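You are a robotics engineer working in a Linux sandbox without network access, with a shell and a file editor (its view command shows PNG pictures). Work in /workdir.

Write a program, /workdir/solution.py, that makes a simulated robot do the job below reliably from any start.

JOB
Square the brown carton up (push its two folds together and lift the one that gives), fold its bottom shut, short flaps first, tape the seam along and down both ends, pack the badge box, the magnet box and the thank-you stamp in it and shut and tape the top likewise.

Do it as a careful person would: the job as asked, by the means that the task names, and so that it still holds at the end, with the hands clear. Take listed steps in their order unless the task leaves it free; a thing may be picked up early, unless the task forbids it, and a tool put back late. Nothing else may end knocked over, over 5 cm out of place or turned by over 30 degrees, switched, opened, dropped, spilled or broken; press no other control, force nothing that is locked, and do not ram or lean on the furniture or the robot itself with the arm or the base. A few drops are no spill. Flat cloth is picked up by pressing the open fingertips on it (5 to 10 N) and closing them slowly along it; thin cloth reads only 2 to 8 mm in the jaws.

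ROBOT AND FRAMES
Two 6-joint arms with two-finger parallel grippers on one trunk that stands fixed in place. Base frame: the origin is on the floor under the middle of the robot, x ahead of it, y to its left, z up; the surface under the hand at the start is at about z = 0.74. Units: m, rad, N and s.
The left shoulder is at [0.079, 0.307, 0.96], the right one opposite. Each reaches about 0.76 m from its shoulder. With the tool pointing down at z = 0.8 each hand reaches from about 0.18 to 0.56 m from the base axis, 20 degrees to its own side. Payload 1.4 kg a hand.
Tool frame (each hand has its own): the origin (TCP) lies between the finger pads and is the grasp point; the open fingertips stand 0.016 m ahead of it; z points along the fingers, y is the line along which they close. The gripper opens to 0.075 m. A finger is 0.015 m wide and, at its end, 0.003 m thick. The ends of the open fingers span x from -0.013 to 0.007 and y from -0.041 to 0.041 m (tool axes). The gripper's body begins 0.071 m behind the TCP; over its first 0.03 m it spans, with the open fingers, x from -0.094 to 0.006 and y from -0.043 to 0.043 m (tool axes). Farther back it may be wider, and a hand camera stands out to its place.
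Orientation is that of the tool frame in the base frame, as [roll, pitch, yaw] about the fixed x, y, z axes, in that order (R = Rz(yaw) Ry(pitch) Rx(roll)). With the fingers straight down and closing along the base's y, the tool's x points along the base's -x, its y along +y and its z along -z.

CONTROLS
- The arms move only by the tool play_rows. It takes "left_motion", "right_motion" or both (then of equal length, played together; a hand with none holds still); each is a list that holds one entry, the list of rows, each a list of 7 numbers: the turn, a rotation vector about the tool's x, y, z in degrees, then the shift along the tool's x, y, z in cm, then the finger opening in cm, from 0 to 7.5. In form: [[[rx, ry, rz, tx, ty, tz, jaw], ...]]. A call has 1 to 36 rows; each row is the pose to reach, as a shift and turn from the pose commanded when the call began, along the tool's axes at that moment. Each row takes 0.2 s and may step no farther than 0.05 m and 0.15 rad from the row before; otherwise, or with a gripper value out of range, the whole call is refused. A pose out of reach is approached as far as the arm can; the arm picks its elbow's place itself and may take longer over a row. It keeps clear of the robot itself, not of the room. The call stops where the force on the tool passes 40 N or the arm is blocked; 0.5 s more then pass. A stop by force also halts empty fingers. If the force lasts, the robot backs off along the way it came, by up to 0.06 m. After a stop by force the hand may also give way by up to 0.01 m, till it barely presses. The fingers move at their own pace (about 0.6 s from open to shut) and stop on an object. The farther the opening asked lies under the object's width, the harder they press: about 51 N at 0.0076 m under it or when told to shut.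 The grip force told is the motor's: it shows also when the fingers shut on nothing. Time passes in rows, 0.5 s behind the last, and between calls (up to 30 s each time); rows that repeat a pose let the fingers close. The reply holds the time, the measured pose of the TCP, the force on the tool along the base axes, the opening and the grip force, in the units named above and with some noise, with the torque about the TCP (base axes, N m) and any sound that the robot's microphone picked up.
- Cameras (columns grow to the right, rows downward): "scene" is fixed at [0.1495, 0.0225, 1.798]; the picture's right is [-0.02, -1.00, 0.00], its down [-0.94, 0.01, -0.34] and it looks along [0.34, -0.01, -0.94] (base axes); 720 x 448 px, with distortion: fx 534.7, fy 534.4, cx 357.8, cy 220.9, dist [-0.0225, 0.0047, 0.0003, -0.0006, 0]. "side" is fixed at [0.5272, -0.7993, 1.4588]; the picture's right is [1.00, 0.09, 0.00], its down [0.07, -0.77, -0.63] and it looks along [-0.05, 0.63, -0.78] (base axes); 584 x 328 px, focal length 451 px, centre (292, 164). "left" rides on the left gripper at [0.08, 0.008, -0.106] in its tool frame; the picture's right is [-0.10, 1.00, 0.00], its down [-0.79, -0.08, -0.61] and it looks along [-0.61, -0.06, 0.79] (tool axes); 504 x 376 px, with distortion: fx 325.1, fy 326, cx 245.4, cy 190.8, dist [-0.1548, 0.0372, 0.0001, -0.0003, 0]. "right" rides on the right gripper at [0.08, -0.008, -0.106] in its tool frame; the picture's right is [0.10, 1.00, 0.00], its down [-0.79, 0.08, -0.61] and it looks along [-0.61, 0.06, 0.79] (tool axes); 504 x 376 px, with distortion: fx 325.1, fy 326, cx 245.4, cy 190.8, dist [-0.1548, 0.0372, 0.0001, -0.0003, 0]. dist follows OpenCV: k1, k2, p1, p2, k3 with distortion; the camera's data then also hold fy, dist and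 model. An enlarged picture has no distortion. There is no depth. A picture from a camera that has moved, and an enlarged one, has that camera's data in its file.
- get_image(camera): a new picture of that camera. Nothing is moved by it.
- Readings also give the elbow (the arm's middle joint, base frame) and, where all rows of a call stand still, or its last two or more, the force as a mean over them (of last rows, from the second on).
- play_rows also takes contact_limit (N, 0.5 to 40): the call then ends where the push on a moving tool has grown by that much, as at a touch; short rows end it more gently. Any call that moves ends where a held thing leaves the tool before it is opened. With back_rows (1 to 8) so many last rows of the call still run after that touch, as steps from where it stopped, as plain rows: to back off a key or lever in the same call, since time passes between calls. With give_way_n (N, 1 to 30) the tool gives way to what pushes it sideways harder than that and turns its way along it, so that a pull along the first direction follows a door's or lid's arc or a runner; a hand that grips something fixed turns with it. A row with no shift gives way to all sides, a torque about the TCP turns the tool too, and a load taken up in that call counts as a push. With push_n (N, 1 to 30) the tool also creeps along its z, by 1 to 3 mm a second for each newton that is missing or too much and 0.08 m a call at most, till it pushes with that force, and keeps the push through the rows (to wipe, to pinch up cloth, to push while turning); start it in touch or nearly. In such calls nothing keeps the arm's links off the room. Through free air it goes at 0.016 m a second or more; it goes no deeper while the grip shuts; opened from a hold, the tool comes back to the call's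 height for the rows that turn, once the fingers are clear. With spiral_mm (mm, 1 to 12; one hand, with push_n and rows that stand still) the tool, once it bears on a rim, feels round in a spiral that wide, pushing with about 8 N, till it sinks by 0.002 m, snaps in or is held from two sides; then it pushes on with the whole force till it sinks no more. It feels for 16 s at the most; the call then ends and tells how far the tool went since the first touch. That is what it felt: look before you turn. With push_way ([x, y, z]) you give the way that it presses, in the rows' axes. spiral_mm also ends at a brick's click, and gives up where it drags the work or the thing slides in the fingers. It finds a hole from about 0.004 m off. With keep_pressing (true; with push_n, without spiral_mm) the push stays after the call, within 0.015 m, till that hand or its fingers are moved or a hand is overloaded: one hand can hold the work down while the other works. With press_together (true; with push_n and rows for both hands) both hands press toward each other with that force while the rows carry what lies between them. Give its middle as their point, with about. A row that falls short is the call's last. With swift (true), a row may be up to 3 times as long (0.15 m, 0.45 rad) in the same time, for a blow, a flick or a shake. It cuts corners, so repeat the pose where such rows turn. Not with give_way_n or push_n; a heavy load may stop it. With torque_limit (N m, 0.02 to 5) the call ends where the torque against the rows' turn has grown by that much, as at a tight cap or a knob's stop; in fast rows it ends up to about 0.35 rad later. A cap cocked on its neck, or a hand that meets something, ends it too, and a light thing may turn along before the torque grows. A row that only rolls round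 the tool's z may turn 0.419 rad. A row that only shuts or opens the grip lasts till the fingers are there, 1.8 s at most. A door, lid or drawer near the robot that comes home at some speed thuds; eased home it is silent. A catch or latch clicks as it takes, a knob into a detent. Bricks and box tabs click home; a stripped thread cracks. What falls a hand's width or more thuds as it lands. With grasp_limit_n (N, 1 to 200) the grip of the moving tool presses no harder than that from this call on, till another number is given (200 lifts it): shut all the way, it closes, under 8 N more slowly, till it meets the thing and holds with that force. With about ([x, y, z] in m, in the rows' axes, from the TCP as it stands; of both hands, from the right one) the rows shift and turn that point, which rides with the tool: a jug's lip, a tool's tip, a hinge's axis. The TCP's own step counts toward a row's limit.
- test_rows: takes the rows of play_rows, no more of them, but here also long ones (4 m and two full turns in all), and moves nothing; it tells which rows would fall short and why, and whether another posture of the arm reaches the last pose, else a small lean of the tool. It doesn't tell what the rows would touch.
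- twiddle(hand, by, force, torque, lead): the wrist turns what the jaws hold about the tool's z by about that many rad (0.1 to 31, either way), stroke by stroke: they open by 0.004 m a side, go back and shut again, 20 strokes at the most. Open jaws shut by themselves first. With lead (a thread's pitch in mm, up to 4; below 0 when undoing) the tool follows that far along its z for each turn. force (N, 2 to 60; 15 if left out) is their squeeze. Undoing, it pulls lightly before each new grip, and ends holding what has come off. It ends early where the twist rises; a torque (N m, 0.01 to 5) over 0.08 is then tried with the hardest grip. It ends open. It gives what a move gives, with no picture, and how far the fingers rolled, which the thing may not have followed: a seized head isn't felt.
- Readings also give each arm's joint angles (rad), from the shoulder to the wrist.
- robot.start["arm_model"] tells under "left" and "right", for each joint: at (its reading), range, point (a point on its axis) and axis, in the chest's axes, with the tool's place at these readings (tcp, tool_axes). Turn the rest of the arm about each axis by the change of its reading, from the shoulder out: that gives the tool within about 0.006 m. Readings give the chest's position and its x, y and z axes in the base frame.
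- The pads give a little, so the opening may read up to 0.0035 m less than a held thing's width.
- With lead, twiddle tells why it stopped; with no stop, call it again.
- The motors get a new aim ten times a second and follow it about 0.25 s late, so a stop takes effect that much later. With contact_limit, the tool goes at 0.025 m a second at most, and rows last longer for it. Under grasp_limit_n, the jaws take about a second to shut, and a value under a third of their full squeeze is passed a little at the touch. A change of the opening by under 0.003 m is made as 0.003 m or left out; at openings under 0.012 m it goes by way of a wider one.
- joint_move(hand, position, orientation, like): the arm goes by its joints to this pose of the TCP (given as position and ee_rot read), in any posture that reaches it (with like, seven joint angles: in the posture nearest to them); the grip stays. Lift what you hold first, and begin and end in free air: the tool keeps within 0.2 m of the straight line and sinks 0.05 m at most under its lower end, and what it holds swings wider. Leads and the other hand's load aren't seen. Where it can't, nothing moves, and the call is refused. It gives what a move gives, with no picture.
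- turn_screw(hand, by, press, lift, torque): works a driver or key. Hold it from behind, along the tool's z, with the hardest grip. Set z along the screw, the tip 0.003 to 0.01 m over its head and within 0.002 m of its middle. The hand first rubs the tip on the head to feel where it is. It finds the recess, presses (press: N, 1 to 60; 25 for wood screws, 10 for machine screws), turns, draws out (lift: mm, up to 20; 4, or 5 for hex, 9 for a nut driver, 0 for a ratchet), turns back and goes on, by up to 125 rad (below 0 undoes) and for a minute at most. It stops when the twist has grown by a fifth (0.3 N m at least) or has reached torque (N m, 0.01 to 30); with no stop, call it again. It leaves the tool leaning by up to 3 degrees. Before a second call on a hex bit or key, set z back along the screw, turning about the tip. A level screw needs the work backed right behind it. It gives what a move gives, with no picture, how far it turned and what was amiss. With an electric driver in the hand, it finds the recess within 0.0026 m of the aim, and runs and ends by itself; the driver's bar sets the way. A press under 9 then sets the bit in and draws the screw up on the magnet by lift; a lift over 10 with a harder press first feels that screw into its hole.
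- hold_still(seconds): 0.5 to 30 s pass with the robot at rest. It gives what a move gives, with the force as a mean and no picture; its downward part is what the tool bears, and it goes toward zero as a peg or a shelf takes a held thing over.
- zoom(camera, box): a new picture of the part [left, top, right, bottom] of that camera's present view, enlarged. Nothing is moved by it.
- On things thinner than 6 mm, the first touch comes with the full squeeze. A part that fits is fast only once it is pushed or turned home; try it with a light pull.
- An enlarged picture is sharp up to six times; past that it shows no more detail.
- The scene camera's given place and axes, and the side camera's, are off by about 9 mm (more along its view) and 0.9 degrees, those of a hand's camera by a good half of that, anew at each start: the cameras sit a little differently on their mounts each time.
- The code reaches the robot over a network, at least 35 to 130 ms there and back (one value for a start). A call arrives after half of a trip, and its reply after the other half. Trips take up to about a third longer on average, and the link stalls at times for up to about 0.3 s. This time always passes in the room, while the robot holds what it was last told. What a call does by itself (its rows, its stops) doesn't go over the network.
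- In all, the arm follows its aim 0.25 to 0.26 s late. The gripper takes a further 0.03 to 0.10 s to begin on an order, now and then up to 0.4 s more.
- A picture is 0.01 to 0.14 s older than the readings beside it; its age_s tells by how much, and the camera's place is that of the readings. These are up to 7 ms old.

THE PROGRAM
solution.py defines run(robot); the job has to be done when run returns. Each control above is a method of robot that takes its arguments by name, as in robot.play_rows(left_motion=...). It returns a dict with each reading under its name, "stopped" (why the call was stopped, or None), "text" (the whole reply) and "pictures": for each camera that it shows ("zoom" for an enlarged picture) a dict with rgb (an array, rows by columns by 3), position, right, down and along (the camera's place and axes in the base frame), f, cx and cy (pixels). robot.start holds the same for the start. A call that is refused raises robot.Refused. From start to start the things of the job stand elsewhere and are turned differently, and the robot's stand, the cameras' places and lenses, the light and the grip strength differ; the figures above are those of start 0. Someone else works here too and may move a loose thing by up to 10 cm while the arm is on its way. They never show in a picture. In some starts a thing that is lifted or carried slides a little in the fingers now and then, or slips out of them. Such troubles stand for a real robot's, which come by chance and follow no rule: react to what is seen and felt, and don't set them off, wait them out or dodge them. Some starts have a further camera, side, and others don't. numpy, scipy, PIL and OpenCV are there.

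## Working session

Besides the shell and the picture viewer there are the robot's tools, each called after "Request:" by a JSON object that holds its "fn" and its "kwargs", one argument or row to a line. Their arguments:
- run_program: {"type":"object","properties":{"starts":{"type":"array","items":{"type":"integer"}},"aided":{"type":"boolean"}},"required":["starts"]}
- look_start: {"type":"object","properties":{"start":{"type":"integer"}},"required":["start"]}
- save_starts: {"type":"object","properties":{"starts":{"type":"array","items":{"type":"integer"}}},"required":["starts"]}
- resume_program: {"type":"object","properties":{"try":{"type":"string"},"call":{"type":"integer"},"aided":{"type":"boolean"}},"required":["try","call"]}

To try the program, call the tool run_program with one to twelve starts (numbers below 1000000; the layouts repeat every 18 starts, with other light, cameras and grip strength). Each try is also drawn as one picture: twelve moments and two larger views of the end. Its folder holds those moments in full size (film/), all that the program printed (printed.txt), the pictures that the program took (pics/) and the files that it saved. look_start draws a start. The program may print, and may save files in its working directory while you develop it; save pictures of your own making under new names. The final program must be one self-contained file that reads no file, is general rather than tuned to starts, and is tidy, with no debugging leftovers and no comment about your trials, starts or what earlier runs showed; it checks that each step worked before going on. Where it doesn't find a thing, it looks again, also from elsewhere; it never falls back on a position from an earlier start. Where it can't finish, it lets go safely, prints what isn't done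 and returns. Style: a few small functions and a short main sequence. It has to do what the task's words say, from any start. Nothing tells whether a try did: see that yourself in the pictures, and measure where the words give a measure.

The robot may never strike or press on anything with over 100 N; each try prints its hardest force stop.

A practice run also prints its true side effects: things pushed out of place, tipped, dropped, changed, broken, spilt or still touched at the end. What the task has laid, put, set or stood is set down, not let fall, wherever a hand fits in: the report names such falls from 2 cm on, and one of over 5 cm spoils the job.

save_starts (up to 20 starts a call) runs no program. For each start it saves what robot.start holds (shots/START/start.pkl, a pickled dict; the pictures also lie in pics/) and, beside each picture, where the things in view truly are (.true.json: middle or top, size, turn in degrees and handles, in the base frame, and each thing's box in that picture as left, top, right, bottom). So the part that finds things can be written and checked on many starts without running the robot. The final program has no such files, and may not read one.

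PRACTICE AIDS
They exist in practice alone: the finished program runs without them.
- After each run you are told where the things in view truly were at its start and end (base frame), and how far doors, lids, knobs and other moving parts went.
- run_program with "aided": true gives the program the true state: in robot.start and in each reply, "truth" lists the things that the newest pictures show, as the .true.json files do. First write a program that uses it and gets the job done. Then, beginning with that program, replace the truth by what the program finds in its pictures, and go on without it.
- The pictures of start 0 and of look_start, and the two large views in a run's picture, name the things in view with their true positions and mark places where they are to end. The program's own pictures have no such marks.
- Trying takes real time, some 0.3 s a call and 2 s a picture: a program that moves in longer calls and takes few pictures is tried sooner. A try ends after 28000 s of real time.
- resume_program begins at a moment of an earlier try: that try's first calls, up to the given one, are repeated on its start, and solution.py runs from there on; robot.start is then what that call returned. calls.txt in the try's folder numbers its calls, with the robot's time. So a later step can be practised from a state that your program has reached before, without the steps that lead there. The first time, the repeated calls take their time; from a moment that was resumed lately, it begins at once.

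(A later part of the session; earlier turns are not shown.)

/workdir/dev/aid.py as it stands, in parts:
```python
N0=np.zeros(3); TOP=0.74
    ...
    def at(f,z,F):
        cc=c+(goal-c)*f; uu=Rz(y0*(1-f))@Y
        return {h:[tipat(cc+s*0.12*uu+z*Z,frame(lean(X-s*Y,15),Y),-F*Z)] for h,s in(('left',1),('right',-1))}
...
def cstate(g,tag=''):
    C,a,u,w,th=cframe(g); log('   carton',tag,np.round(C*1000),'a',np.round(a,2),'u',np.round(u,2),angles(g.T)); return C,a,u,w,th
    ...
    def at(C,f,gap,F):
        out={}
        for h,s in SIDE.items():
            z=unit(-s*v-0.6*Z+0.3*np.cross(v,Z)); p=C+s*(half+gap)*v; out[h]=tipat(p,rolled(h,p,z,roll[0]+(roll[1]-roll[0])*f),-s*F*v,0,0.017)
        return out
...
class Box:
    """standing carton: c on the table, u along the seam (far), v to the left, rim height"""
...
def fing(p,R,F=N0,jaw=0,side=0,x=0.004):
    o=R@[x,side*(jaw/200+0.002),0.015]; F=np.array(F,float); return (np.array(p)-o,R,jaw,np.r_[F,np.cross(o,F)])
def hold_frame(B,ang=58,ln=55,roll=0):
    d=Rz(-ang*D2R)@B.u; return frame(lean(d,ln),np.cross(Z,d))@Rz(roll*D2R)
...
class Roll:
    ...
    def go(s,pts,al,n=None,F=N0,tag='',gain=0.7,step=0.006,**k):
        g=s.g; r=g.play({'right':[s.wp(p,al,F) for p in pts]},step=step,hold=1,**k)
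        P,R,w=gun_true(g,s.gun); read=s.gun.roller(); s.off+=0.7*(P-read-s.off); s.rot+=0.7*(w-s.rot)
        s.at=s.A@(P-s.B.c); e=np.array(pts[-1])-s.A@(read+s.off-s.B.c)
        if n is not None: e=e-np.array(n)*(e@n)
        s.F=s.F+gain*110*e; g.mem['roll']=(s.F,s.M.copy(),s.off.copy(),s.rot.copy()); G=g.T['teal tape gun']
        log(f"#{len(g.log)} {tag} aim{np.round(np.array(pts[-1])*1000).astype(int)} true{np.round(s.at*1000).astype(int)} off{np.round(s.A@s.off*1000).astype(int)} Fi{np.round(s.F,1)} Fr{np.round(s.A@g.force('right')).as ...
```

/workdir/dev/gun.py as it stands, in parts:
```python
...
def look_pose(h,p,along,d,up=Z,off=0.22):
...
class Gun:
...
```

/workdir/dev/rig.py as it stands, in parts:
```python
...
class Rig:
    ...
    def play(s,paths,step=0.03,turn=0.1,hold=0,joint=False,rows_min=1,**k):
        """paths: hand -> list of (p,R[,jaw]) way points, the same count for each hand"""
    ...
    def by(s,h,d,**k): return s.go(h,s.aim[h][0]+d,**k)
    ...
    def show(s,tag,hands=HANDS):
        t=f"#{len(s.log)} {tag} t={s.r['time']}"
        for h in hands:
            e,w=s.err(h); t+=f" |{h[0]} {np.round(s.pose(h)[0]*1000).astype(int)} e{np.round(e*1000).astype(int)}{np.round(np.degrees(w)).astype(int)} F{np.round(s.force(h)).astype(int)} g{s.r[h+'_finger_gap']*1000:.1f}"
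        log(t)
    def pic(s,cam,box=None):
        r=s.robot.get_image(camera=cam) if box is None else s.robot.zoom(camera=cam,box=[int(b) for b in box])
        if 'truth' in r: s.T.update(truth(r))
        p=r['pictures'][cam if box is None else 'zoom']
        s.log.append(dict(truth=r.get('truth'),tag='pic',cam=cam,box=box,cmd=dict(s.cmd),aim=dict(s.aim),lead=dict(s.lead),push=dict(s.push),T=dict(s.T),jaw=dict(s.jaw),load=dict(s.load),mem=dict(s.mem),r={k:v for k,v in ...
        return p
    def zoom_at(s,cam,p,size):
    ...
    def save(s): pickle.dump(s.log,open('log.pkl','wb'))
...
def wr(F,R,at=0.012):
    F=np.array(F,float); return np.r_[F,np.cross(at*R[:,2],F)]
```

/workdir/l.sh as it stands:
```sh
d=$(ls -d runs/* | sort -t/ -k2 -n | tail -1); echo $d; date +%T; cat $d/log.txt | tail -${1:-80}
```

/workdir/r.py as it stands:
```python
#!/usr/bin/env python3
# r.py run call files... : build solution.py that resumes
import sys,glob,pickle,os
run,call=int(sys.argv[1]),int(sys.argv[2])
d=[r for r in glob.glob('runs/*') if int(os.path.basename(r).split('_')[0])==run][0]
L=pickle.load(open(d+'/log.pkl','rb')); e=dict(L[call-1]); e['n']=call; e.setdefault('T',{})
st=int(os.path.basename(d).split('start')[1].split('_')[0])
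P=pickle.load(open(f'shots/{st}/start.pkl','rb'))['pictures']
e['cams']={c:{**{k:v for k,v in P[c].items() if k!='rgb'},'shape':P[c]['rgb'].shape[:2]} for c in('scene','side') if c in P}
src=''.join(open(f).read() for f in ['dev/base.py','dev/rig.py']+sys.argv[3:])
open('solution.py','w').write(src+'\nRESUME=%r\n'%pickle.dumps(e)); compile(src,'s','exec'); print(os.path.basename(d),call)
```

View /workdir/v/m.png

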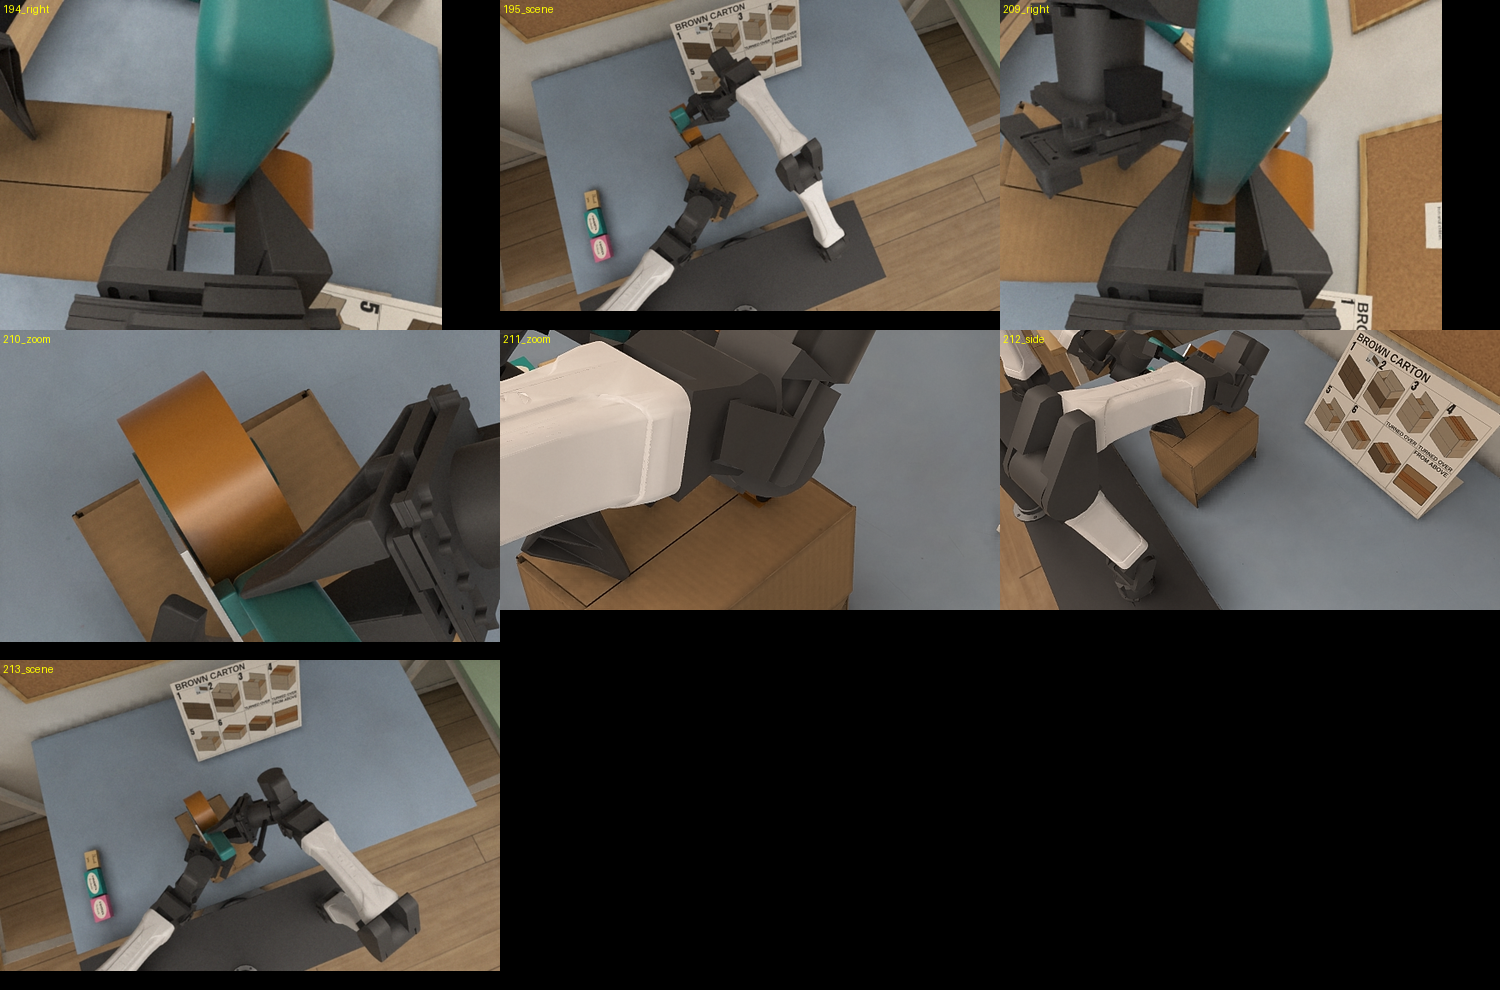

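```bash
cd /workdir; tail -3 runs/046_start1/calls.txt; cat > dev/e22.py <<'E'
def run(robot):
    g=Rig(robot); B=Box(g,0.917); h='right'; gun=Gun(g,35,-0.05); K=Roll(g,gun,B); U=np.array([1.,0,0])
    g.play({'left':[(g.aim['left'][0]+0.025*Z,g.aim['left'][1],None,N0)]}); g.by('left',0.1*B.v+0.01*Z); cstate(g)
    g.go('left',*look_pose('left',B.at(0.11,0,-0.02),-B.v-0.7*B.u-0.45*Z,0.2),joint=True,hold=2); g.pic('left'); g.show('look')
    R=hold_frame(B,85,50); B=Box(g,0.917); K.B=B; K.A=np.array([B.u,B.v,Z])
    g.play({'left':[fing(B.at(0,0.13,0.05),R,N0,7.5)]},joint=True); g.play({'left':[fing(B.at(0,0.064,0.02),R,N0,7.5),fing(B.at(0,0.064,0.004),R,-9*Z,7.5)]},rows_min=3,hold=1); g.show('press'); cstate(g)
    for u in np.arange(0.05,-0.11,-0.015): K.go([(u,0,0.0115)],47,Z,-4*Z-2*U)
    g.pic('right'); cstate(g)
    for a in(0.0,0.5,1.0,1.4):
        n=np.array([-np.sin(a),0,np.cos(a)]); K.go([-0.1105*U+0.0115*n],45,n,-2*n+1*np.cross(n,Y))
    for z in(-0.01,-0.02,-0.03,-0.04,-0.05,-0.06): K.go([(-0.122,0,z)],42,U,2*U-1*Z)
    g.zoom_at('scene',B.at(-0.07,0,0),0.2); g.zoom_at('side',B.at(-0.07,0,0),0.25); cstate(g); g.save()
E
./r.py 46 182 dev/gun.py dev/aid.py dev/e22.py
```

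```text
180 226.1 s zoom
181 226.2 s get_image
182 226.2 s get_image
046_start1 182
```

Request:
{"fn": "resume_program", "kwargs": {
  "try": "046_start1",
  "call": 182,
  "aided": true
}}

```text
start 1: the program ran to its end; ended at 267 s after 39 calls; force stops 0; side effects: order carton is still touched; order carton front bottom is still touched; order tape gun is still touched; picture: runs/047_start1/film.png
truly, at the start (base frame, m): brown carton middle [0.357, -0.127, 0.742], turned -89.0 degrees; badge box middle [0.262, 0.081, 0.755], turned 151.0 degrees; brown carton inside top [0.312, -0.127, 0.818], turned -89.0 degrees; magnet box middle [0.373, 0.115, 0.757], turned -135.0 degrees; thank-you stamp middle [0.578, -0.041, 0.752], turned -154.0 degrees; brown carton back wall middle [0.358, -0.277, 0.751], turned to 178.0 degrees (shut 90.0, open 0.0); brown carton back bottom flap middle [0.269, -0.277, 0.751], turned to 0.0 degrees (shut 90.0, open 0.0); brown carton front bottom flap middle [0.268, -0.128, 0.742], turned to 0.0 degrees (shut 90.0, open 0.0); brown carton left wall middle [0.356, -0.092, 0.748], turned to 2.0 degrees (shut 90.0, open 0.0); brown carton back top flap middle [0.447, -0.276, 0.751], turned to 0.0 degrees (shut 90.0, open 0.0); brown carton left bottom flap middle [0.271, -0.092, 0.748], turned to 0.0 degrees (shut 90.0, open 0.0); brown carton front top flap middle [0.445, -0.126, 0.742], turned to 0.0 degrees (shut 90.0, open 0.0); brown carton left top flap middle [0.441, -0.091, 0.748], turned to 0.0 degrees (shut 90.0, open 0.0); teal tape gun middle [0.479, -0.595, 0.769], turned 20.0 degrees
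truly, at the end (base frame, m): brown carton middle [0.355, 0.022, 0.866], turned -168.0 degrees; badge box middle [0.294, 0.38, 0.755], turned 180.0 degrees; brown carton inside top [0.37, -0.054, 0.909], turned -168.0 degrees; magnet box middle [0.38, 0.38, 0.757], turned -179.0 degrees; thank-you stamp middle [0.46, 0.373, 0.752], turned 176.0 degrees; brown carton front bottom flap middle [0.363, -0.016, 0.916], turned to 90.3 degrees (shut 90.0, open 0.0); teal tape gun middle [0.19, -0.082, 1.041], turned 14.0 degrees; brown carton right bottom flap middle [0.296, -0.071, 0.911], turned to 90.0 degrees (shut 90.0, open 0.0); brown carton left bottom flap middle [0.439, -0.038, 0.911], turned to 90.0 degrees (shut 90.0, open 0.0); brown carton back bottom flap middle [0.372, -0.093, 0.914], turned to 90.3 degrees (shut 90.0, open 0.0); brown carton front top flap middle [0.354, 0.027, 0.778], turned to -4.2 degrees (shut 90.0, open 0.0); brown carton right wall middle [0.258, -0.076, 0.864], turned to 87.5 degrees (shut 90.0, open 0.0); brown carton left wall middle [0.477, -0.031, 0.864], turned to 87.5 degrees (shut 90.0, open 0.0); brown carton back wall middle [0.38, -0.129, 0.862], turned to 92.5 degrees (shut 90.0, open 0.0); brown carton right top flap middle [0.257, -0.074, 0.779], turned to 0.1 degrees (shut 90.0, open 0.0); brown carton left top flap middle [0.476, -0.029, 0.779], turned to 0.6 degrees (shut 90.0, open 0.0)
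truly, parts that move: brown carton back wall turns from 90 (shut) to 0 (open) degrees: 178 at the start, 92.5 to 178 on the way, 92.5 at the end; brown carton back bottom flap turns from 90 (shut) to 0 (open) degrees: 0 at the start, 0 to 90.3 on the way, 90.3 at the end; brown carton front bottom flap turns from 90 (shut) to 0 (open) degrees: 0 at the start, 0 to 90.3 on the way, 90.3 at the end; brown carton left wall turns from 90 (shut) to 0 (open) degrees: 2 at the start, 2 to 87.5 on the way, 87.5 at the end; brown carton back top flap turns from 90 (shut) to 0 (open) degrees: 0 at the start, 0 to 18.8 on the way, 17.7 at the end; brown carton left bottom flap turns from 90 (shut) to 0 (open) degrees: 0 at the start, 0 to 90.6 on the way, 90 at the end; brown carton front top flap turns from 90 (shut) to 0 (open) degrees: 0 at the start, -4.2 to 1.3 on the way, -4.2 at the end; brown carton left top flap turns from 90 (shut) to 0 (open) degrees: 0 at the start, 0 to 0.7 on the way, 0.6 at the end
```

```bash
cd /workdir; ./l.sh | cut -c1-230; ./m.py -k left,zoom,right -s -4 -c 2 -w 700
```

```text
runs/047_start1
01:12:08
   carton  [366. -55. 864.] a [-0.01  0.02 -1.  ] u [ 0.97  0.24 -0.  ] bB=90 fB=90 lB=91 rB=90 bT=19 fT=-7 lT=1 rT=0 bW=92 lW=88 rW=88
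   carton  [366. -51. 864.] a [-0.01  0.02 -1.  ] u [ 0.97  0.24 -0.  ] bB=90 fB=90 lB=91 rB=90 bT=13 fT=-7 lT=1 rT=0 bW=92 lW=88 rW=88
#190 look t=233.5 |l [482  26 952] e[ 0 -4  9][-2 -1  0] F[-4  0  1] g74.9 |r [ 341  -57 1096] e[-3  0  3][0 1 0] F[2 0 2] g21.8
   carton  [366. -45. 865.] a [-0.    0.01 -1.  ] u [0.98 0.22 0.  ] bB=90 fB=90 lB=90 rB=90 bT=13 fT=1 lT=1 rT=0 bW=92 lW=88 rW=88
#194 press t=238.5 |l [339  27 934] e[-9  1  0][0 3 0] F[ 0  2 15] g74.9 |r [ 342  -58 1096] e[-3  0  2][0 1 0] F[ 2 -1  2] g21.8
   carton  [367. -52. 864.] a [-0.    0.02 -1.  ] u [0.98 0.22 0.  ] bB=90 fB=90 lB=90 rB=90 bT=18 fT=-3 lT=1 rT=0 bW=92 lW=88 rW=88
#197  aim[50  0 12] true[47 -4 12] off[-3  4  3] Fi[ 1.2 -0.5 -0.6] Fr[ 2 -1  1] yaw-1 tilt90 al48 box[ 3 -9] rip
#198  aim[35  0 12] true[32 -4 11] off[-3  3  3] Fi[ 1.4 -0.2 -0.6] Fr[ 3 -1  1] yaw-1 tilt90 al48 box[ 3 -9] rip
#199  aim[20  0 12] true[18 -1 11] off[-3  4  3] Fi[ 1.6 -0.1 -0.6] Fr[ 2 -2  0] yaw0 tilt91 al47 box[ 3 -9] rip
#200  aim[ 5  0 12] true[ 5 -1 13] off[-2  4  4] Fi[ 1.7 -0.1 -0.6] Fr[ 2 -1  1] yaw0 tilt90 al47 box[ 3 -9] rip
#201  aim[-10   0  12] true[-12   0  11] off[-2  5  3] Fi[ 1.8 -0.  -0.6] Fr[ 2 -2  1] yaw0 tilt91 al48 box[ 3 -9] 
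#202  aim[-25   0  12] true[-27  -1  11] off[-3  5  3] Fi[ 2.   0.  -0.6] Fr[2 0 1] yaw0 tilt90 al47 box[ 3 -9] rip
#203  aim[-40   0  12] true[-41  -2  11] off[-3  4  3] Fi[ 2.1  0.2 -0.6] Fr[ 3 -2  0] yaw-1 tilt90 al47 box[ 3 -9] 
#204  aim[-55   0  12] true[-56  -2  12] off[-2  4  3] Fi[ 2.2  0.3 -0.6] Fr[ 2 -1  1] yaw0 tilt90 al47 box[ 3 -9] 
#205  aim[-70   0  12] true[-73   0  11] off[-3  5  3] Fi[ 2.3  0.3 -0.6] Fr[ 2 -2  1] yaw0 tilt91 al48 box[ 3 -9] 
#206  aim[-85   0  12] true[-87  -1  11] off[-4  5  3] Fi[ 2.4  0.4 -0.6] Fr[ 2 -1  0] yaw0 tilt90 al47 box[ 3 -9] 
#207  aim[-100    0   12] true[-99  -2  12] off[-3  5  3] Fi[ 2.4  0.5 -0.6] Fr[ 0 -1  0] yaw-1 tilt90 al46 box[ 3 -9] 
   carton  [367. -53. 864.] a [-0.    0.02 -1.  ] u [0.98 0.22 0.  ] bB=90 fB=90 lB=90 rB=90 bT=18 fT=-4 lT=1 rT=0 bW=92 lW=88 rW=88
#211  aim[-110    0   12] true[-112   -1   11] off[-4  6  2] Fi[ 2.5  0.6 -0.6] Fr[ 1 -1 -2] yaw-1 tilt90 al45 box[ 3 -9] 
#212  aim[-116    0   10] true[-111   -7   11] off[-5  5  2] Fi[ 2.1  1.1 -0.8] Fr[ 1 -1 -3] yaw-2 tilt89 al44 box[ 3 -9] 
#213  aim[-120    0    6] true[-111   -6   11] off[-6  5  2] Fi[ 1.7  1.6 -1.4] Fr[ 0  0 -2] yaw-2 tilt89 al43 box[ 3 -9] 
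#214  aim[-122    0    2] true[-108   -5   12] off[-4  5  2] Fi[ 1.6  2.  -2.3] Fr[ 0 -1 -2] yaw-2 tilt90 al42 box[ 3 -9] 
#215  aim[-122    0  -10] true[-106    1   12] off[-4  6  4] Fi[ 1.6  1.9 -3.9] Fr[ 0 -2  0] yaw0 tilt91 al37 box[ 3 -9] 
#216  aim[-122    0  -20] true[-102    3   11] off[-4  6  5] Fi[ 1.6  1.7 -6.3] Fr[ 0 -1  1] yaw0 tilt91 al36 box[ 3 -9] snap, rip
#217  aim[-122    0  -30] true[-95   7  11] off[-4  7  7] Fi[ 1.6  1.2 -9.4] Fr[ 0 -1  5] yaw1 tilt92 al34 box[ 3 -9] 
#218  aim[-122    0  -40] true[-89   8  11] off[-4  9 10] Fi[  1.6   0.7 -13.2] Fr[0 0 8] yaw1 tilt93 al32 box[  2 -10] 
#219  aim[-122    0  -50] true[-81   8  12] off[-1 11 16] Fi[  1.6   0.2 -17.8] Fr[-1  0 11] yaw1 tilt93 al29 box[  2 -10] 
  !! 220 right hand out of reach, approached as far as the arm can row 2 (row 2: the arm would meet the robot's body; short by 0.021 m and 0.087 rad)
runs/047_start1 2 (1400, 462)
```

View /workdir/v/m.png

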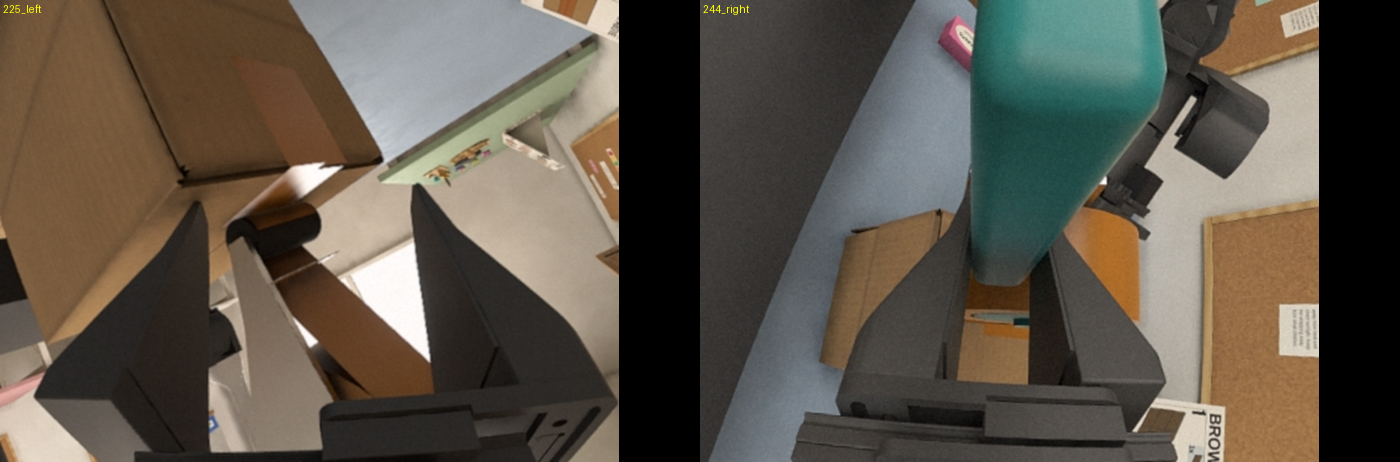

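```bash
cd /workdir; cat > dev/e23.py <<'E'
def run(robot):
    g=Rig(robot); B=Box(g,0.917); h='right'; gun=Gun(g,35,-0.05); K=Roll(g,gun,B); U=np.array([1.,0,0])
    g.zoom_at('scene',B.at(0.0,0,0),0.22)
    g.play({'left':[(g.aim['left'][0]+0.025*Z,g.aim['left'][1],None,N0)]}); g.by('left',0.1*B.v+0.01*Z); cstate(g)
    g.go('left',*look_pose('left',B.at(-0.01,0,0),-B.v-0.3*B.u-1.0*Z,0.25),joint=True,hold=2); g.pic('left'); g.show('look'); g.zoom_at('scene',B.at(0.0,0,0),0.22); g.save()
E
./r.py 47 210 dev/gun.py dev/aid.py dev/e23.py
```

```text
047_start1 210
```

Request:
{"fn": "resume_program", "kwargs": {
  "try": "047_start1",
  "call": 210,
  "aided": true
}}

```text
start 1: the program ran to its end; ended at 264 s after 10 calls; force stops 0; side effects: order tape gun is still touched; picture: runs/048_start1/film.png
truly, at the start (base frame, m): brown carton middle [0.357, -0.127, 0.742], turned -89.0 degrees; badge box middle [0.262, 0.081, 0.755], turned 151.0 degrees; brown carton inside top [0.312, -0.127, 0.818], turned -89.0 degrees; magnet box middle [0.373, 0.115, 0.757], turned -135.0 degrees; thank-you stamp middle [0.578, -0.041, 0.752], turned -154.0 degrees; brown carton back wall middle [0.358, -0.277, 0.751], turned to 178.0 degrees (shut 90.0, open 0.0); brown carton back bottom flap middle [0.269, -0.277, 0.751], turned to 0.0 degrees (shut 90.0, open 0.0); brown carton front bottom flap middle [0.268, -0.128, 0.742], turned to 0.0 degrees (shut 90.0, open 0.0); brown carton left wall middle [0.356, -0.092, 0.748], turned to 2.0 degrees (shut 90.0, open 0.0); brown carton back top flap middle [0.447, -0.276, 0.751], turned to 0.0 degrees (shut 90.0, open 0.0); brown carton left bottom flap middle [0.271, -0.092, 0.748], turned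 to 0.0 degrees (shut 90.0, open 0.0); brown carton front top flap middle [0.445, -0.126, 0.742], turned to 0.0 degrees (shut 90.0, open 0.0); brown carton left top flap middle [0.441, -0.091, 0.748], turned to 0.0 degrees (shut 90.0, open 0.0); teal tape gun middle [0.479, -0.595, 0.769], turned 20.0 degrees
truly, at the end (base frame, m): brown carton middle [0.353, 0.031, 0.866], turned -168.0 degrees; badge box middle [0.294, 0.38, 0.755], turned 180.0 degrees; brown carton inside top [0.368, -0.044, 0.91], turned -168.0 degrees; magnet box middle [0.38, 0.38, 0.757], turned -179.0 degrees; thank-you stamp middle [0.46, 0.373, 0.752], turned 176.0 degrees; teal tape gun middle [0.208, -0.081, 1.067], turned 13.0 degrees; brown carton front bottom flap middle [0.361, -0.007, 0.916], turned to 90.3 degrees (shut 90.0, open 0.0); brown carton left bottom flap middle [0.437, -0.029, 0.912], turned to 90.0 degrees (shut 90.0, open 0.0); brown carton back bottom flap middle [0.37, -0.084, 0.916], turned to 90.3 degrees (shut 90.0, open 0.0); brown carton right bottom flap middle [0.294, -0.062, 0.912], turned to 90.0 degrees (shut 90.0, open 0.0); brown carton left wall middle [0.475, -0.022, 0.866], turned to 87.5 degrees (shut 90.0, open 0.0); brown carton right wall middle [0.256, -0.067, 0.866], turned to 87.5 degrees (shut 90.0, open 0.0); brown carton front top flap middle [0.353, 0.031, 0.778], turned to 1.3 degrees (shut 90.0, open 0.0); brown carton back wall middle [0.378, -0.12, 0.865], turned to 92.5 degrees (shut 90.0, open 0.0); brown carton left top flap middle [0.474, -0.021, 0.781], turned to 0.6 degrees (shut 90.0, open 0.0); brown carton back top flap middle [0.376, -0.111, 0.777], turned to 12.8 degrees (shut 90.0, open 0.0)
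truly, parts that move: brown carton back wall turns from 90 (shut) to 0 (open) degrees: 178 at the start, 92.5 to 178 on the way, 92.5 at the end; brown carton back bottom flap turns from 90 (shut) to 0 (open) degrees: 0 at the start, 0 to 90.3 on the way, 90.3 at the end; brown carton front bottom flap turns from 90 (shut) to 0 (open) degrees: 0 at the start, 0 to 90.3 on the way, 90.3 at the end; brown carton left wall turns from 90 (shut) to 0 (open) degrees: 2 at the start, 2 to 87.5 on the way, 87.5 at the end; brown carton back top flap turns from 90 (shut) to 0 (open) degrees: 0 at the start, 0 to 18.7 on the way, 12.8 at the end; brown carton left bottom flap turns from 90 (shut) to 0 (open) degrees: 0 at the start, 0 to 90.6 on the way, 90 at the end; brown carton front top flap turns from 90 (shut) to 0 (open) degrees: 0 at the start, 0 to 1.3 on the way, 1.3 at the end; brown carton left top flap turns from 90 (shut) to 0 (open) degrees: 0 at the start, 0 to 0.6 on the way, 0.6 at the end
```

```bash
cd /workdir; ./l.sh | cut -c1-230; ./m.py -k left,zoom -s -3 -c 2 -w 700
```

```text
runs/048_start1
01:14:44
   carton  [367. -53. 864.] a [-0.    0.02 -1.  ] u [0.98 0.22 0.  ] bB=90 fB=90 lB=90 rB=90 bT=18 fT=-4 lT=1 rT=0 bW=92 lW=88 rW=88
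   carton  [366. -45. 865.] a [-0.    0.01 -1.  ] u [0.98 0.22 0.  ] bB=90 fB=90 lB=90 rB=90 bT=13 fT=-4 lT=1 rT=0 bW=92 lW=88 rW=88
#219 look t=264.1 |l [370  48 978] e[-2  0 -3][0 1 0] F[-3 -1  1] g74.9 |r [ 165  -90 1087] e[-2 -1  0][0 0 0] F[ 2 -1  1] g21.8
runs/048_start1 3 (1400, 924)
```

View /workdir/v/m.png

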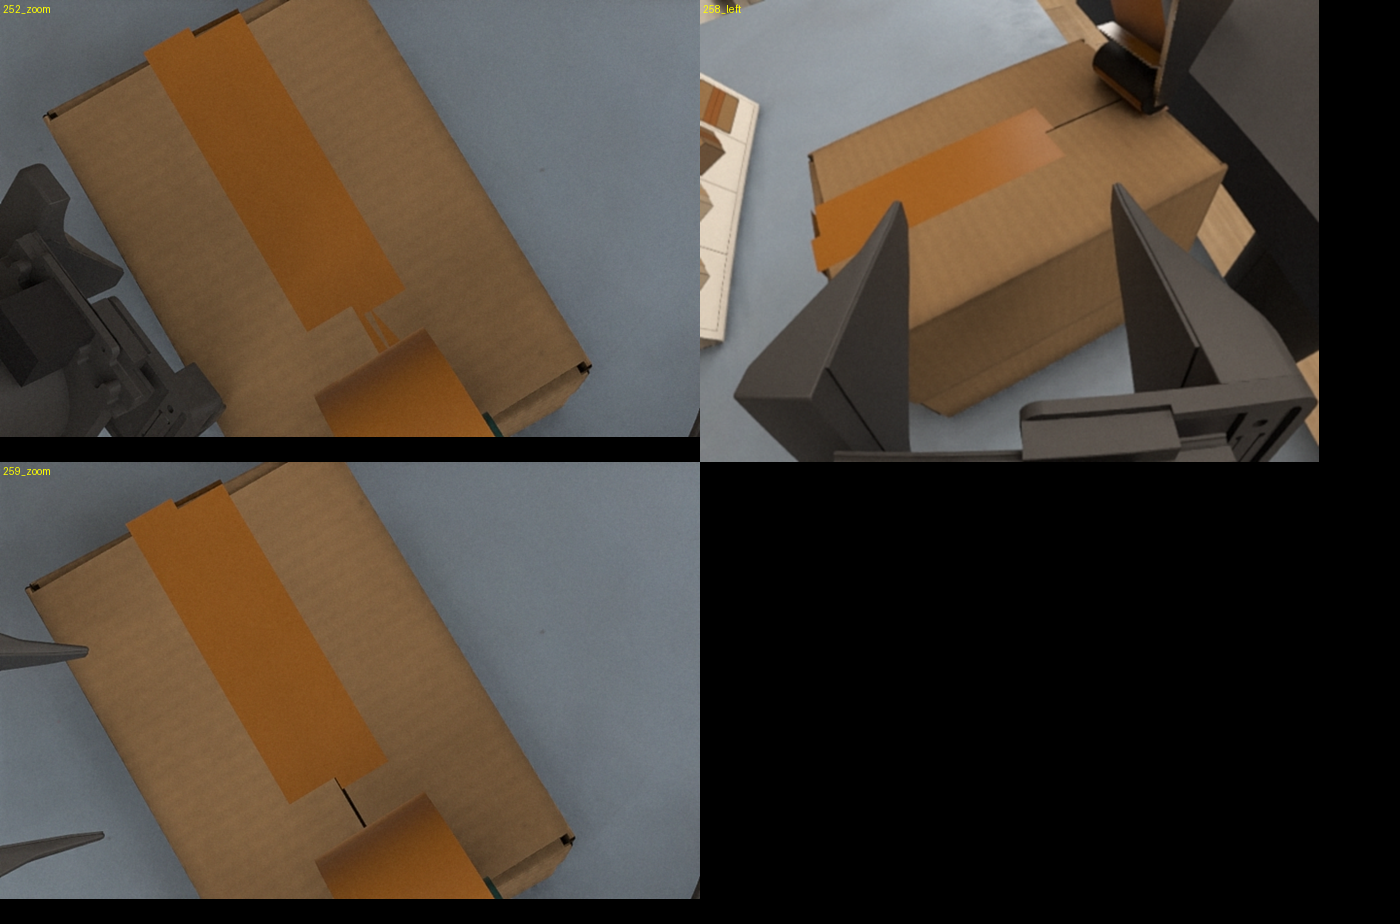

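```bash
cd /workdir; cat > dev/e24.py <<'E'
def run(robot):
    g=Rig(robot); B=Box(g,0.917); h='right'; gun=Gun(g,35,-0.05); K=Roll(g,gun,B); U=np.array([1.,0,0]); K.F=np.array([0.4,0.3,0])
    for u in(-0.08,-0.06,-0.04,-0.025): K.go([(u,0,0.0115)],47,Z,-3*Z)
    g.zoom_at('scene',B.at(0.0,0,0),0.22)
    for u,F in((-0.04,3),(-0.05,3),(-0.05,5),(-0.05,7),(-0.065,7),(-0.07,4),(-0.085,4),(-0.085,7),(-0.1,7),(-0.108,5)): K.go([(u,0,0.0115)],47,Z,-F*Z,tag=F)
    g.zoom_at('scene',B.at(0.0,0,0),0.22)
    K.go([(-0.118,0,0.008)],45,Z,-2*Z); K.go([(-0.126,0,0.0)],43,None,N0); K.go([(-0.125,0,-0.01)],42,None,N0)
    for z in(-0.015,-0.025,-0.035,-0.045,-0.055): K.go([(-0.122,0,z)],42,U,3*U)
    g.zoom_at('scene',B.at(-0.07,0,0),0.2); g.zoom_at('side',B.at(-0.07,0,0),0.25); cstate(g); g.save()
E
./r.py 47 210 dev/gun.py dev/aid.py dev/e24.py
```

```text
047_start1 210
```

Request:
{"fn": "resume_program", "kwargs": {
  "try": "047_start1",
  "call": 210,
  "aided": true
}}

```text
start 1: the program ran to its end; ended at 283 s after 30 calls; force stops 0; side effects: order carton is still touched; order carton front bottom is still touched; order tape gun is still touched; picture: runs/049_start1/film.png
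truly, at the start (base frame, m): brown carton middle [0.357, -0.127, 0.742], turned -89.0 degrees; badge box middle [0.262, 0.081, 0.755], turned 151.0 degrees; brown carton inside top [0.312, -0.127, 0.818], turned -89.0 degrees; magnet box middle [0.373, 0.115, 0.757], turned -135.0 degrees; thank-you stamp middle [0.578, -0.041, 0.752], turned -154.0 degrees; brown carton back wall middle [0.358, -0.277, 0.751], turned to 178.0 degrees (shut 90.0, open 0.0); brown carton back bottom flap middle [0.269, -0.277, 0.751], turned to 0.0 degrees (shut 90.0, open 0.0); brown carton front bottom flap middle [0.268, -0.128, 0.742], turned to 0.0 degrees (shut 90.0, open 0.0); brown carton left wall middle [0.356, -0.092, 0.748], turned to 2.0 degrees (shut 90.0, open 0.0); brown carton back top flap middle [0.447, -0.276, 0.751], turned to 0.0 degrees (shut 90.0, open 0.0); brown carton left bottom flap middle [0.271, -0.092, 0.748], turned to 0.0 degrees (shut 90.0, open 0.0); brown carton front top flap middle [0.445, -0.126, 0.742], turned to 0.0 degrees (shut 90.0, open 0.0); brown carton left top flap middle [0.441, -0.091, 0.748], turned to 0.0 degrees (shut 90.0, open 0.0); teal tape gun middle [0.479, -0.595, 0.769], turned 20.0 degrees
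truly, at the end (base frame, m): brown carton middle [0.356, 0.022, 0.866], turned -167.0 degrees; badge box middle [0.294, 0.38, 0.755], turned 180.0 degrees; brown carton inside top [0.373, -0.053, 0.911], turned -167.0 degrees; magnet box middle [0.38, 0.38, 0.757], turned -179.0 degrees; thank-you stamp middle [0.46, 0.373, 0.752], turned 176.0 degrees; brown carton front bottom flap middle [0.364, -0.015, 0.917], turned to 90.3 degrees (shut 90.0, open 0.0); teal tape gun middle [0.177, -0.096, 0.997], turned 13.0 degrees; brown carton right bottom flap middle [0.298, -0.071, 0.913], turned to 90.0 degrees (shut 90.0, open 0.0); brown carton left bottom flap middle [0.442, -0.036, 0.913], turned to 90.0 degrees (shut 90.0, open 0.0); brown carton back bottom flap middle [0.376, -0.092, 0.916], turned to 90.2 degrees (shut 90.0, open 0.0); brown carton right wall middle [0.261, -0.078, 0.866], turned to 87.5 degrees (shut 90.0, open 0.0); brown carton front top flap middle [0.355, 0.026, 0.778], turned to -5.2 degrees (shut 90.0, open 0.0); brown carton left wall middle [0.479, -0.029, 0.866], turned to 87.5 degrees (shut 90.0, open 0.0); brown carton back wall middle [0.384, -0.129, 0.866], turned to 92.5 degrees (shut 90.0, open 0.0); brown carton right top flap middle [0.261, -0.078, 0.781], turned to 0.1 degrees (shut 90.0, open 0.0); brown carton left top flap middle [0.479, -0.029, 0.781], turned to 0.6 degrees (shut 90.0, open 0.0)
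truly, parts that move: brown carton back wall turns from 90 (shut) to 0 (open) degrees: 178 at the start, 92.5 to 178 on the way, 92.5 at the end; brown carton back bottom flap turns from 90 (shut) to 0 (open) degrees: 0 at the start, 0 to 90.3 on the way, 90.2 at the end; brown carton front bottom flap turns from 90 (shut) to 0 (open) degrees: 0 at the start, 0 to 90.3 on the way, 90.3 at the end; brown carton left wall turns from 90 (shut) to 0 (open) degrees: 2 at the start, 2 to 87.5 on the way, 87.5 at the end; brown carton back top flap turns from 90 (shut) to 0 (open) degrees: 0 at the start, 0 to 0 on the way, 0 at the end; brown carton left bottom flap turns from 90 (shut) to 0 (open) degrees: 0 at the start, 0 to 90 on the way, 90 at the end; brown carton front top flap turns from 90 (shut) to 0 (open) degrees: 0 at the start, -5.2 to 0 on the way, -5.2 at the end; brown carton left top flap turns from 90 (shut) to 0 (open) degrees: 0 at the start, 0 to 0.6 on the way, 0.6 at the end
```

```bash
cd /workdir; ./l.sh | cut -c1-230; ./m.py -k left,zoom -s -4 -c 2 -w 600
```

```text
runs/049_start1
01:17:09
   carton  [367. -53. 864.] a [-0.    0.02 -1.  ] u [0.98 0.22 0.  ] bB=90 fB=90 lB=90 rB=90 bT=18 fT=-4 lT=1 rT=0 bW=92 lW=88 rW=88
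#213  aim[-80   0  12] true[-87   8  12] off[-4  6  5] Fi[ 0.9 -0.3  0. ] Fr[-1  2 -4] yaw2 tilt91 al48 box[ 3 -1] snap, rip
#214  aim[-60   0  12] true[-56   2  11] off[-5  6  2] Fi[ 0.5 -0.5  0. ] Fr[-3  1 -3] yaw0 tilt90 al47 box[ 3 -1] 
#215  aim[-40   0  12] true[-37   2  11] off[-6  6  2] Fi[ 0.3 -0.6  0. ] Fr[-2  1 -3] yaw0 tilt90 al47 box[ 3 -1] 
#216  aim[-25   0  12] true[-24   2  11] off[-6  6  1] Fi[ 0.2 -0.7  0. ] Fr[-1  1 -2] yaw0 tilt90 al47 box[ 3 -1] 
#218 3 aim[-40   0  12] true[-38  -6  11] off[-5  5  2] Fi[ 0.1 -0.3  0. ] Fr[ 1  0 -1] yaw-2 tilt90 al47 box[ 3 -1] 
#219 3 aim[-50   0  12] true[-48  -4  12] off[-3  5  3] Fi[-0. -0.  0.] Fr[ 2 -2 -1] yaw-2 tilt90 al47 box[ 3 -1] 
#220 5 aim[-50   0  12] true[-48  -3  11] off[-3  4  4] Fi[-0.2  0.2  0. ] Fr[-2  0  0] yaw-1 tilt90 al47 box[ 3 -1] rip
#221 7 aim[-50   0  12] true[-48  -3  11] off[-2  5  6] Fi[-0.4  0.4  0. ] Fr[ 0 -1  2] yaw-1 tilt90 al47 box[ 3 -1] 
#222 7 aim[-65   0  12] true[-67   1  11] off[-2  5  5] Fi[-0.2  0.4  0. ] Fr[ 3 -2  2] yaw0 tilt90 al47 box[ 3 -2] rip
#223 4 aim[-70   0  12] true[-74   1  11] off[-4  5  3] Fi[0.1 0.3 0. ] Fr[ 1 -1  0] yaw0 tilt90 al48 box[ 3 -2] 
#224 4 aim[-85   0  12] true[-88   2  12] off[-4  6  3] Fi[0.3 0.2 0. ] Fr[ 2 -2  0] yaw0 tilt91 al47 box[ 3 -2] 
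#225 7 aim[-85   0  12] true[-87   1  11] off[-3  7  5] Fi[0.5 0.2 0. ] Fr[-2 -1  0] yaw0 tilt91 al48 box[ 3 -2] rip
#226 7 aim[-100    0   12] true[-99  -5  11] off[-3  6  6] Fi[0.5 0.5 0. ] Fr[ 1 -2  1] yaw-2 tilt90 al47 box[ 3 -2] rip
#227 5 aim[-108    0   12] true[-109   -1   10] off[-4  6  5] Fi[0.5 0.6 0. ] Fr[ 1 -1  0] yaw-1 tilt90 al47 box[ 3 -2] 
#229  aim[-118    0    8] true[-121    1    5] off[-4  5  3] Fi[0.7 0.5 0. ] Fr[ 0 -1 -3] yaw0 tilt90 al46 box[ 3 -2] 
#230  aim[-126    0    0] true[-122    5   16] off[-4  5  4] Fi[ 0.4  0.1 -1.2] Fr[ 0 -1 -2] yaw1 tilt91 al40 box[ 3 -2] 
#231  aim[-125    0  -10] true[-128    2   -9] off[-5  6  4] Fi[ 0.6 -0.  -1.3] Fr[ 0 -1 -3] yaw0 tilt91 al42 box[ 3 -2] 
#232  aim[-122    0  -15] true[-127    1  -22] off[-6  7  2] Fi[ 0.6 -0.1 -0.8] Fr[-5  0 -3] yaw-1 tilt90 al44 box[ 3 -2] 
#233  aim[-122    0  -25] true[-123    1  -21] off[-6  8  2] Fi[ 0.6 -0.1 -1.1] Fr[-3 -1 -1] yaw0 tilt90 al42 box[ 6 -1] 
#234  aim[-122    0  -35] true[-123    0  -32] off[-6  7  3] Fi[ 0.6 -0.1 -1.3] Fr[-2 -3 -2] yaw0 tilt90 al42 box[ 6 -1] 
#235  aim[-122    0  -45] true[-123    0  -44] off[-6  7  3] Fi[ 0.6 -0.  -1.4] Fr[-2 -2 -2] yaw-1 tilt90 al42 box[ 6 -1] 
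#236  aim[-122    0  -55] true[-124    0  -53] off[-7  7  2] Fi[ 0.6  0.  -1.6] Fr[-2 -1 -2] yaw0 tilt90 al42 box[ 6 -1] 
   carton  [370. -54. 866.] a [-0. -0. -1.] u [0.97 0.24 0.  ] bB=90 fB=90 lB=90 rB=90 bT=18 fT=-5 lT=1 rT=0 bW=92 lW=88 rW=88
runs/049_start1 4 (1200, 792)
```

View /workdir/v/m.png

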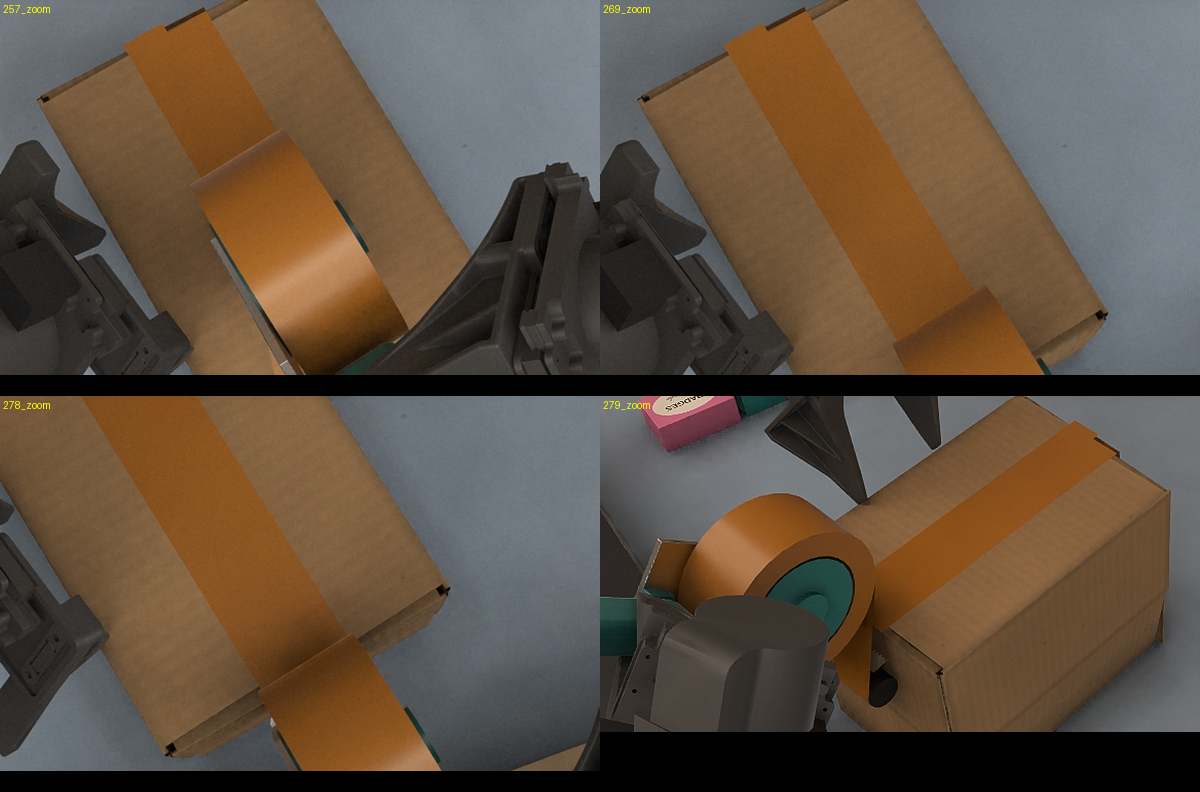

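```bash
cd /workdir; cat > dev/e25.py <<'E'
def run(robot):
    g=Rig(robot); B=Box(g,0.917); h='right'; gun=Gun(g,35,-0.05); K=Roll(g,gun,B); U=np.array([1.,0,0])
    R=hold_frame(B,85,50); g.play({'left':[g.aim['left']+(None,wr(-16*Z,R))]},rows_min=3)
    for F in(4,5,6,7): K.go([(-0.122,0,-0.02)],42,U,F*U,tag=F)
    for z in(-0.035,-0.05): K.go([(-0.122,0,z)],42,U,6*U)
    g.zoom_at('side',B.at(-0.1,0,-0.03),0.2)
    for al in(50,56,62,68): K.go([(-0.122,0,-0.05)],al,U,5*U,turn=0.03)
    g.zoom_at('side',B.at(-0.1,0,-0.03),0.2)
    K.F*=0
    for u,z in((-0.135,-0.05),(-0.15,-0.04),(-0.15,0),(-0.15,0.04),(-0.1,0.06)): K.go([(u,0,z)],55,gain=0); g.zoom_at('side',B.at(-0.1,0,-0.03),0.2)
    cstate(g); g.save()
E
./r.py 49 232 dev/gun.py dev/aid.py dev/e25.py
```

```text
049_start1 232
```

Request:
{"fn": "resume_program", "kwargs": {
  "try": "049_start1",
  "call": 232,
  "aided": true
}}

```text
start 1: the program ran to its end; ended at 305 s after 27 calls; force stops 0; side effects: order tape gun is still touched; picture: runs/050_start1/film.png
truly, at the start (base frame, m): brown carton middle [0.357, -0.127, 0.742], turned -89.0 degrees; badge box middle [0.262, 0.081, 0.755], turned 151.0 degrees; brown carton inside top [0.312, -0.127, 0.818], turned -89.0 degrees; magnet box middle [0.373, 0.115, 0.757], turned -135.0 degrees; thank-you stamp middle [0.578, -0.041, 0.752], turned -154.0 degrees; brown carton back wall middle [0.358, -0.277, 0.751], turned to 178.0 degrees (shut 90.0, open 0.0); brown carton back bottom flap middle [0.269, -0.277, 0.751], turned to 0.0 degrees (shut 90.0, open 0.0); brown carton front bottom flap middle [0.268, -0.128, 0.742], turned to 0.0 degrees (shut 90.0, open 0.0); brown carton left wall middle [0.356, -0.092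, 0.748], turned to 2.0 degrees (shut 90.0, open 0.0); brown carton back top flap middle [0.447, -0.276, 0.751], turned to 0.0 degrees (shut 90.0, open 0.0); brown carton left bottom flap middle [0.271, -0.092, 0.748], turned to 0.0 degrees (shut 90.0, open 0.0); brown carton front top flap middle [0.445, -0.126, 0.742], turned to 0.0 degrees (shut 90.0, open 0.0); brown carton left top flap middle [0.441, -0.091, 0.748], turned to 0.0 degrees (shut 90.0, open 0.0); teal tape gun middle [0.479, -0.595, 0.769], turned 20.0 degrees
truly, at the end (base frame, m): brown carton middle [0.396, 0.021, 0.866], turned -165.0 degrees; badge box middle [0.294, 0.38, 0.755], turned 180.0 degrees; brown carton inside top [0.416, -0.053, 0.911], turned -165.0 degrees; magnet box middle [0.38, 0.38, 0.757], turned -179.0 degrees; thank-you stamp middle [0.46, 0.373, 0.752], turned 176.0 degrees; teal tape gun middle [0.232, -0.082, 1.117], turned 13.0 degrees; brown carton front top flap middle [0.396, 0.022, 0.778], turned to -0.6 degrees (shut 90.0, open 0.0); brown carton front bottom flap middle [0.406, -0.016, 0.917], turned to 90.3 degrees (shut 90.0, open 0.0); brown carton right wall middle [0.305, -0.084, 0.866], turned to 87.5 degrees (shut 90.0, open 0.0); brown carton right top flap middle [0.305, -0.083, 0.781], turned to 0.1 degrees (shut 90.0, open 0.0); brown carton right bottom flap middle [0.342, -0.075, 0.913], turned to 90.0 degrees (shut 90.0, open 0.0); brown carton back bottom flap middle [0.42, -0.092, 0.917], turned to 90.2 degrees (shut 90.0, open 0.0); brown carton left bottom flap middle [0.484, -0.033, 0.913], turned to 90.0 degrees (shut 90.0, open 0.0); brown carton left wall middle [0.521, -0.024, 0.866], turned to 87.5 degrees (shut 90.0, open 0.0);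 brown carton back wall middle [0.43, -0.129, 0.866], turned to 92.5 degrees (shut 90.0, open 0.0); brown carton back top flap middle [0.429, -0.123, 0.777], turned to 8.3 degrees (shut 90.0, open 0.0)
truly, parts that move: brown carton back wall turns from 90 (shut) to 0 (open) degrees: 178 at the start, 92.5 to 178 on the way, 92.5 at the end; brown carton back bottom flap turns from 90 (shut) to 0 (open) degrees: 0 at the start, 0 to 90.3 on the way, 90.2 at the end; brown carton front bottom flap turns from 90 (shut) to 0 (open) degrees: 0 at the start, 0 to 90.3 on the way, 90.3 at the end; brown carton left wall turns from 90 (shut) to 0 (open) degrees: 2 at the start, 2 to 87.5 on the way, 87.5 at the end; brown carton back top flap turns from 90 (shut) to 0 (open) degrees: 0 at the start, 0 to 8.3 on the way, 8.3 at the end; brown carton left bottom flap turns from 90 (shut) to 0 (open) degrees: 0 at the start, 0 to 90 on the way, 90 at the end; brown carton front top flap turns from 90 (shut) to 0 (open) degrees: 0 at the start, -7.1 to 0 on the way, -0.6 at the end; brown carton left top flap turns from 90 (shut) to 0 (open) degrees: 0 at the start, 0 to 0.6 on the way, 0.6 at the end
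```

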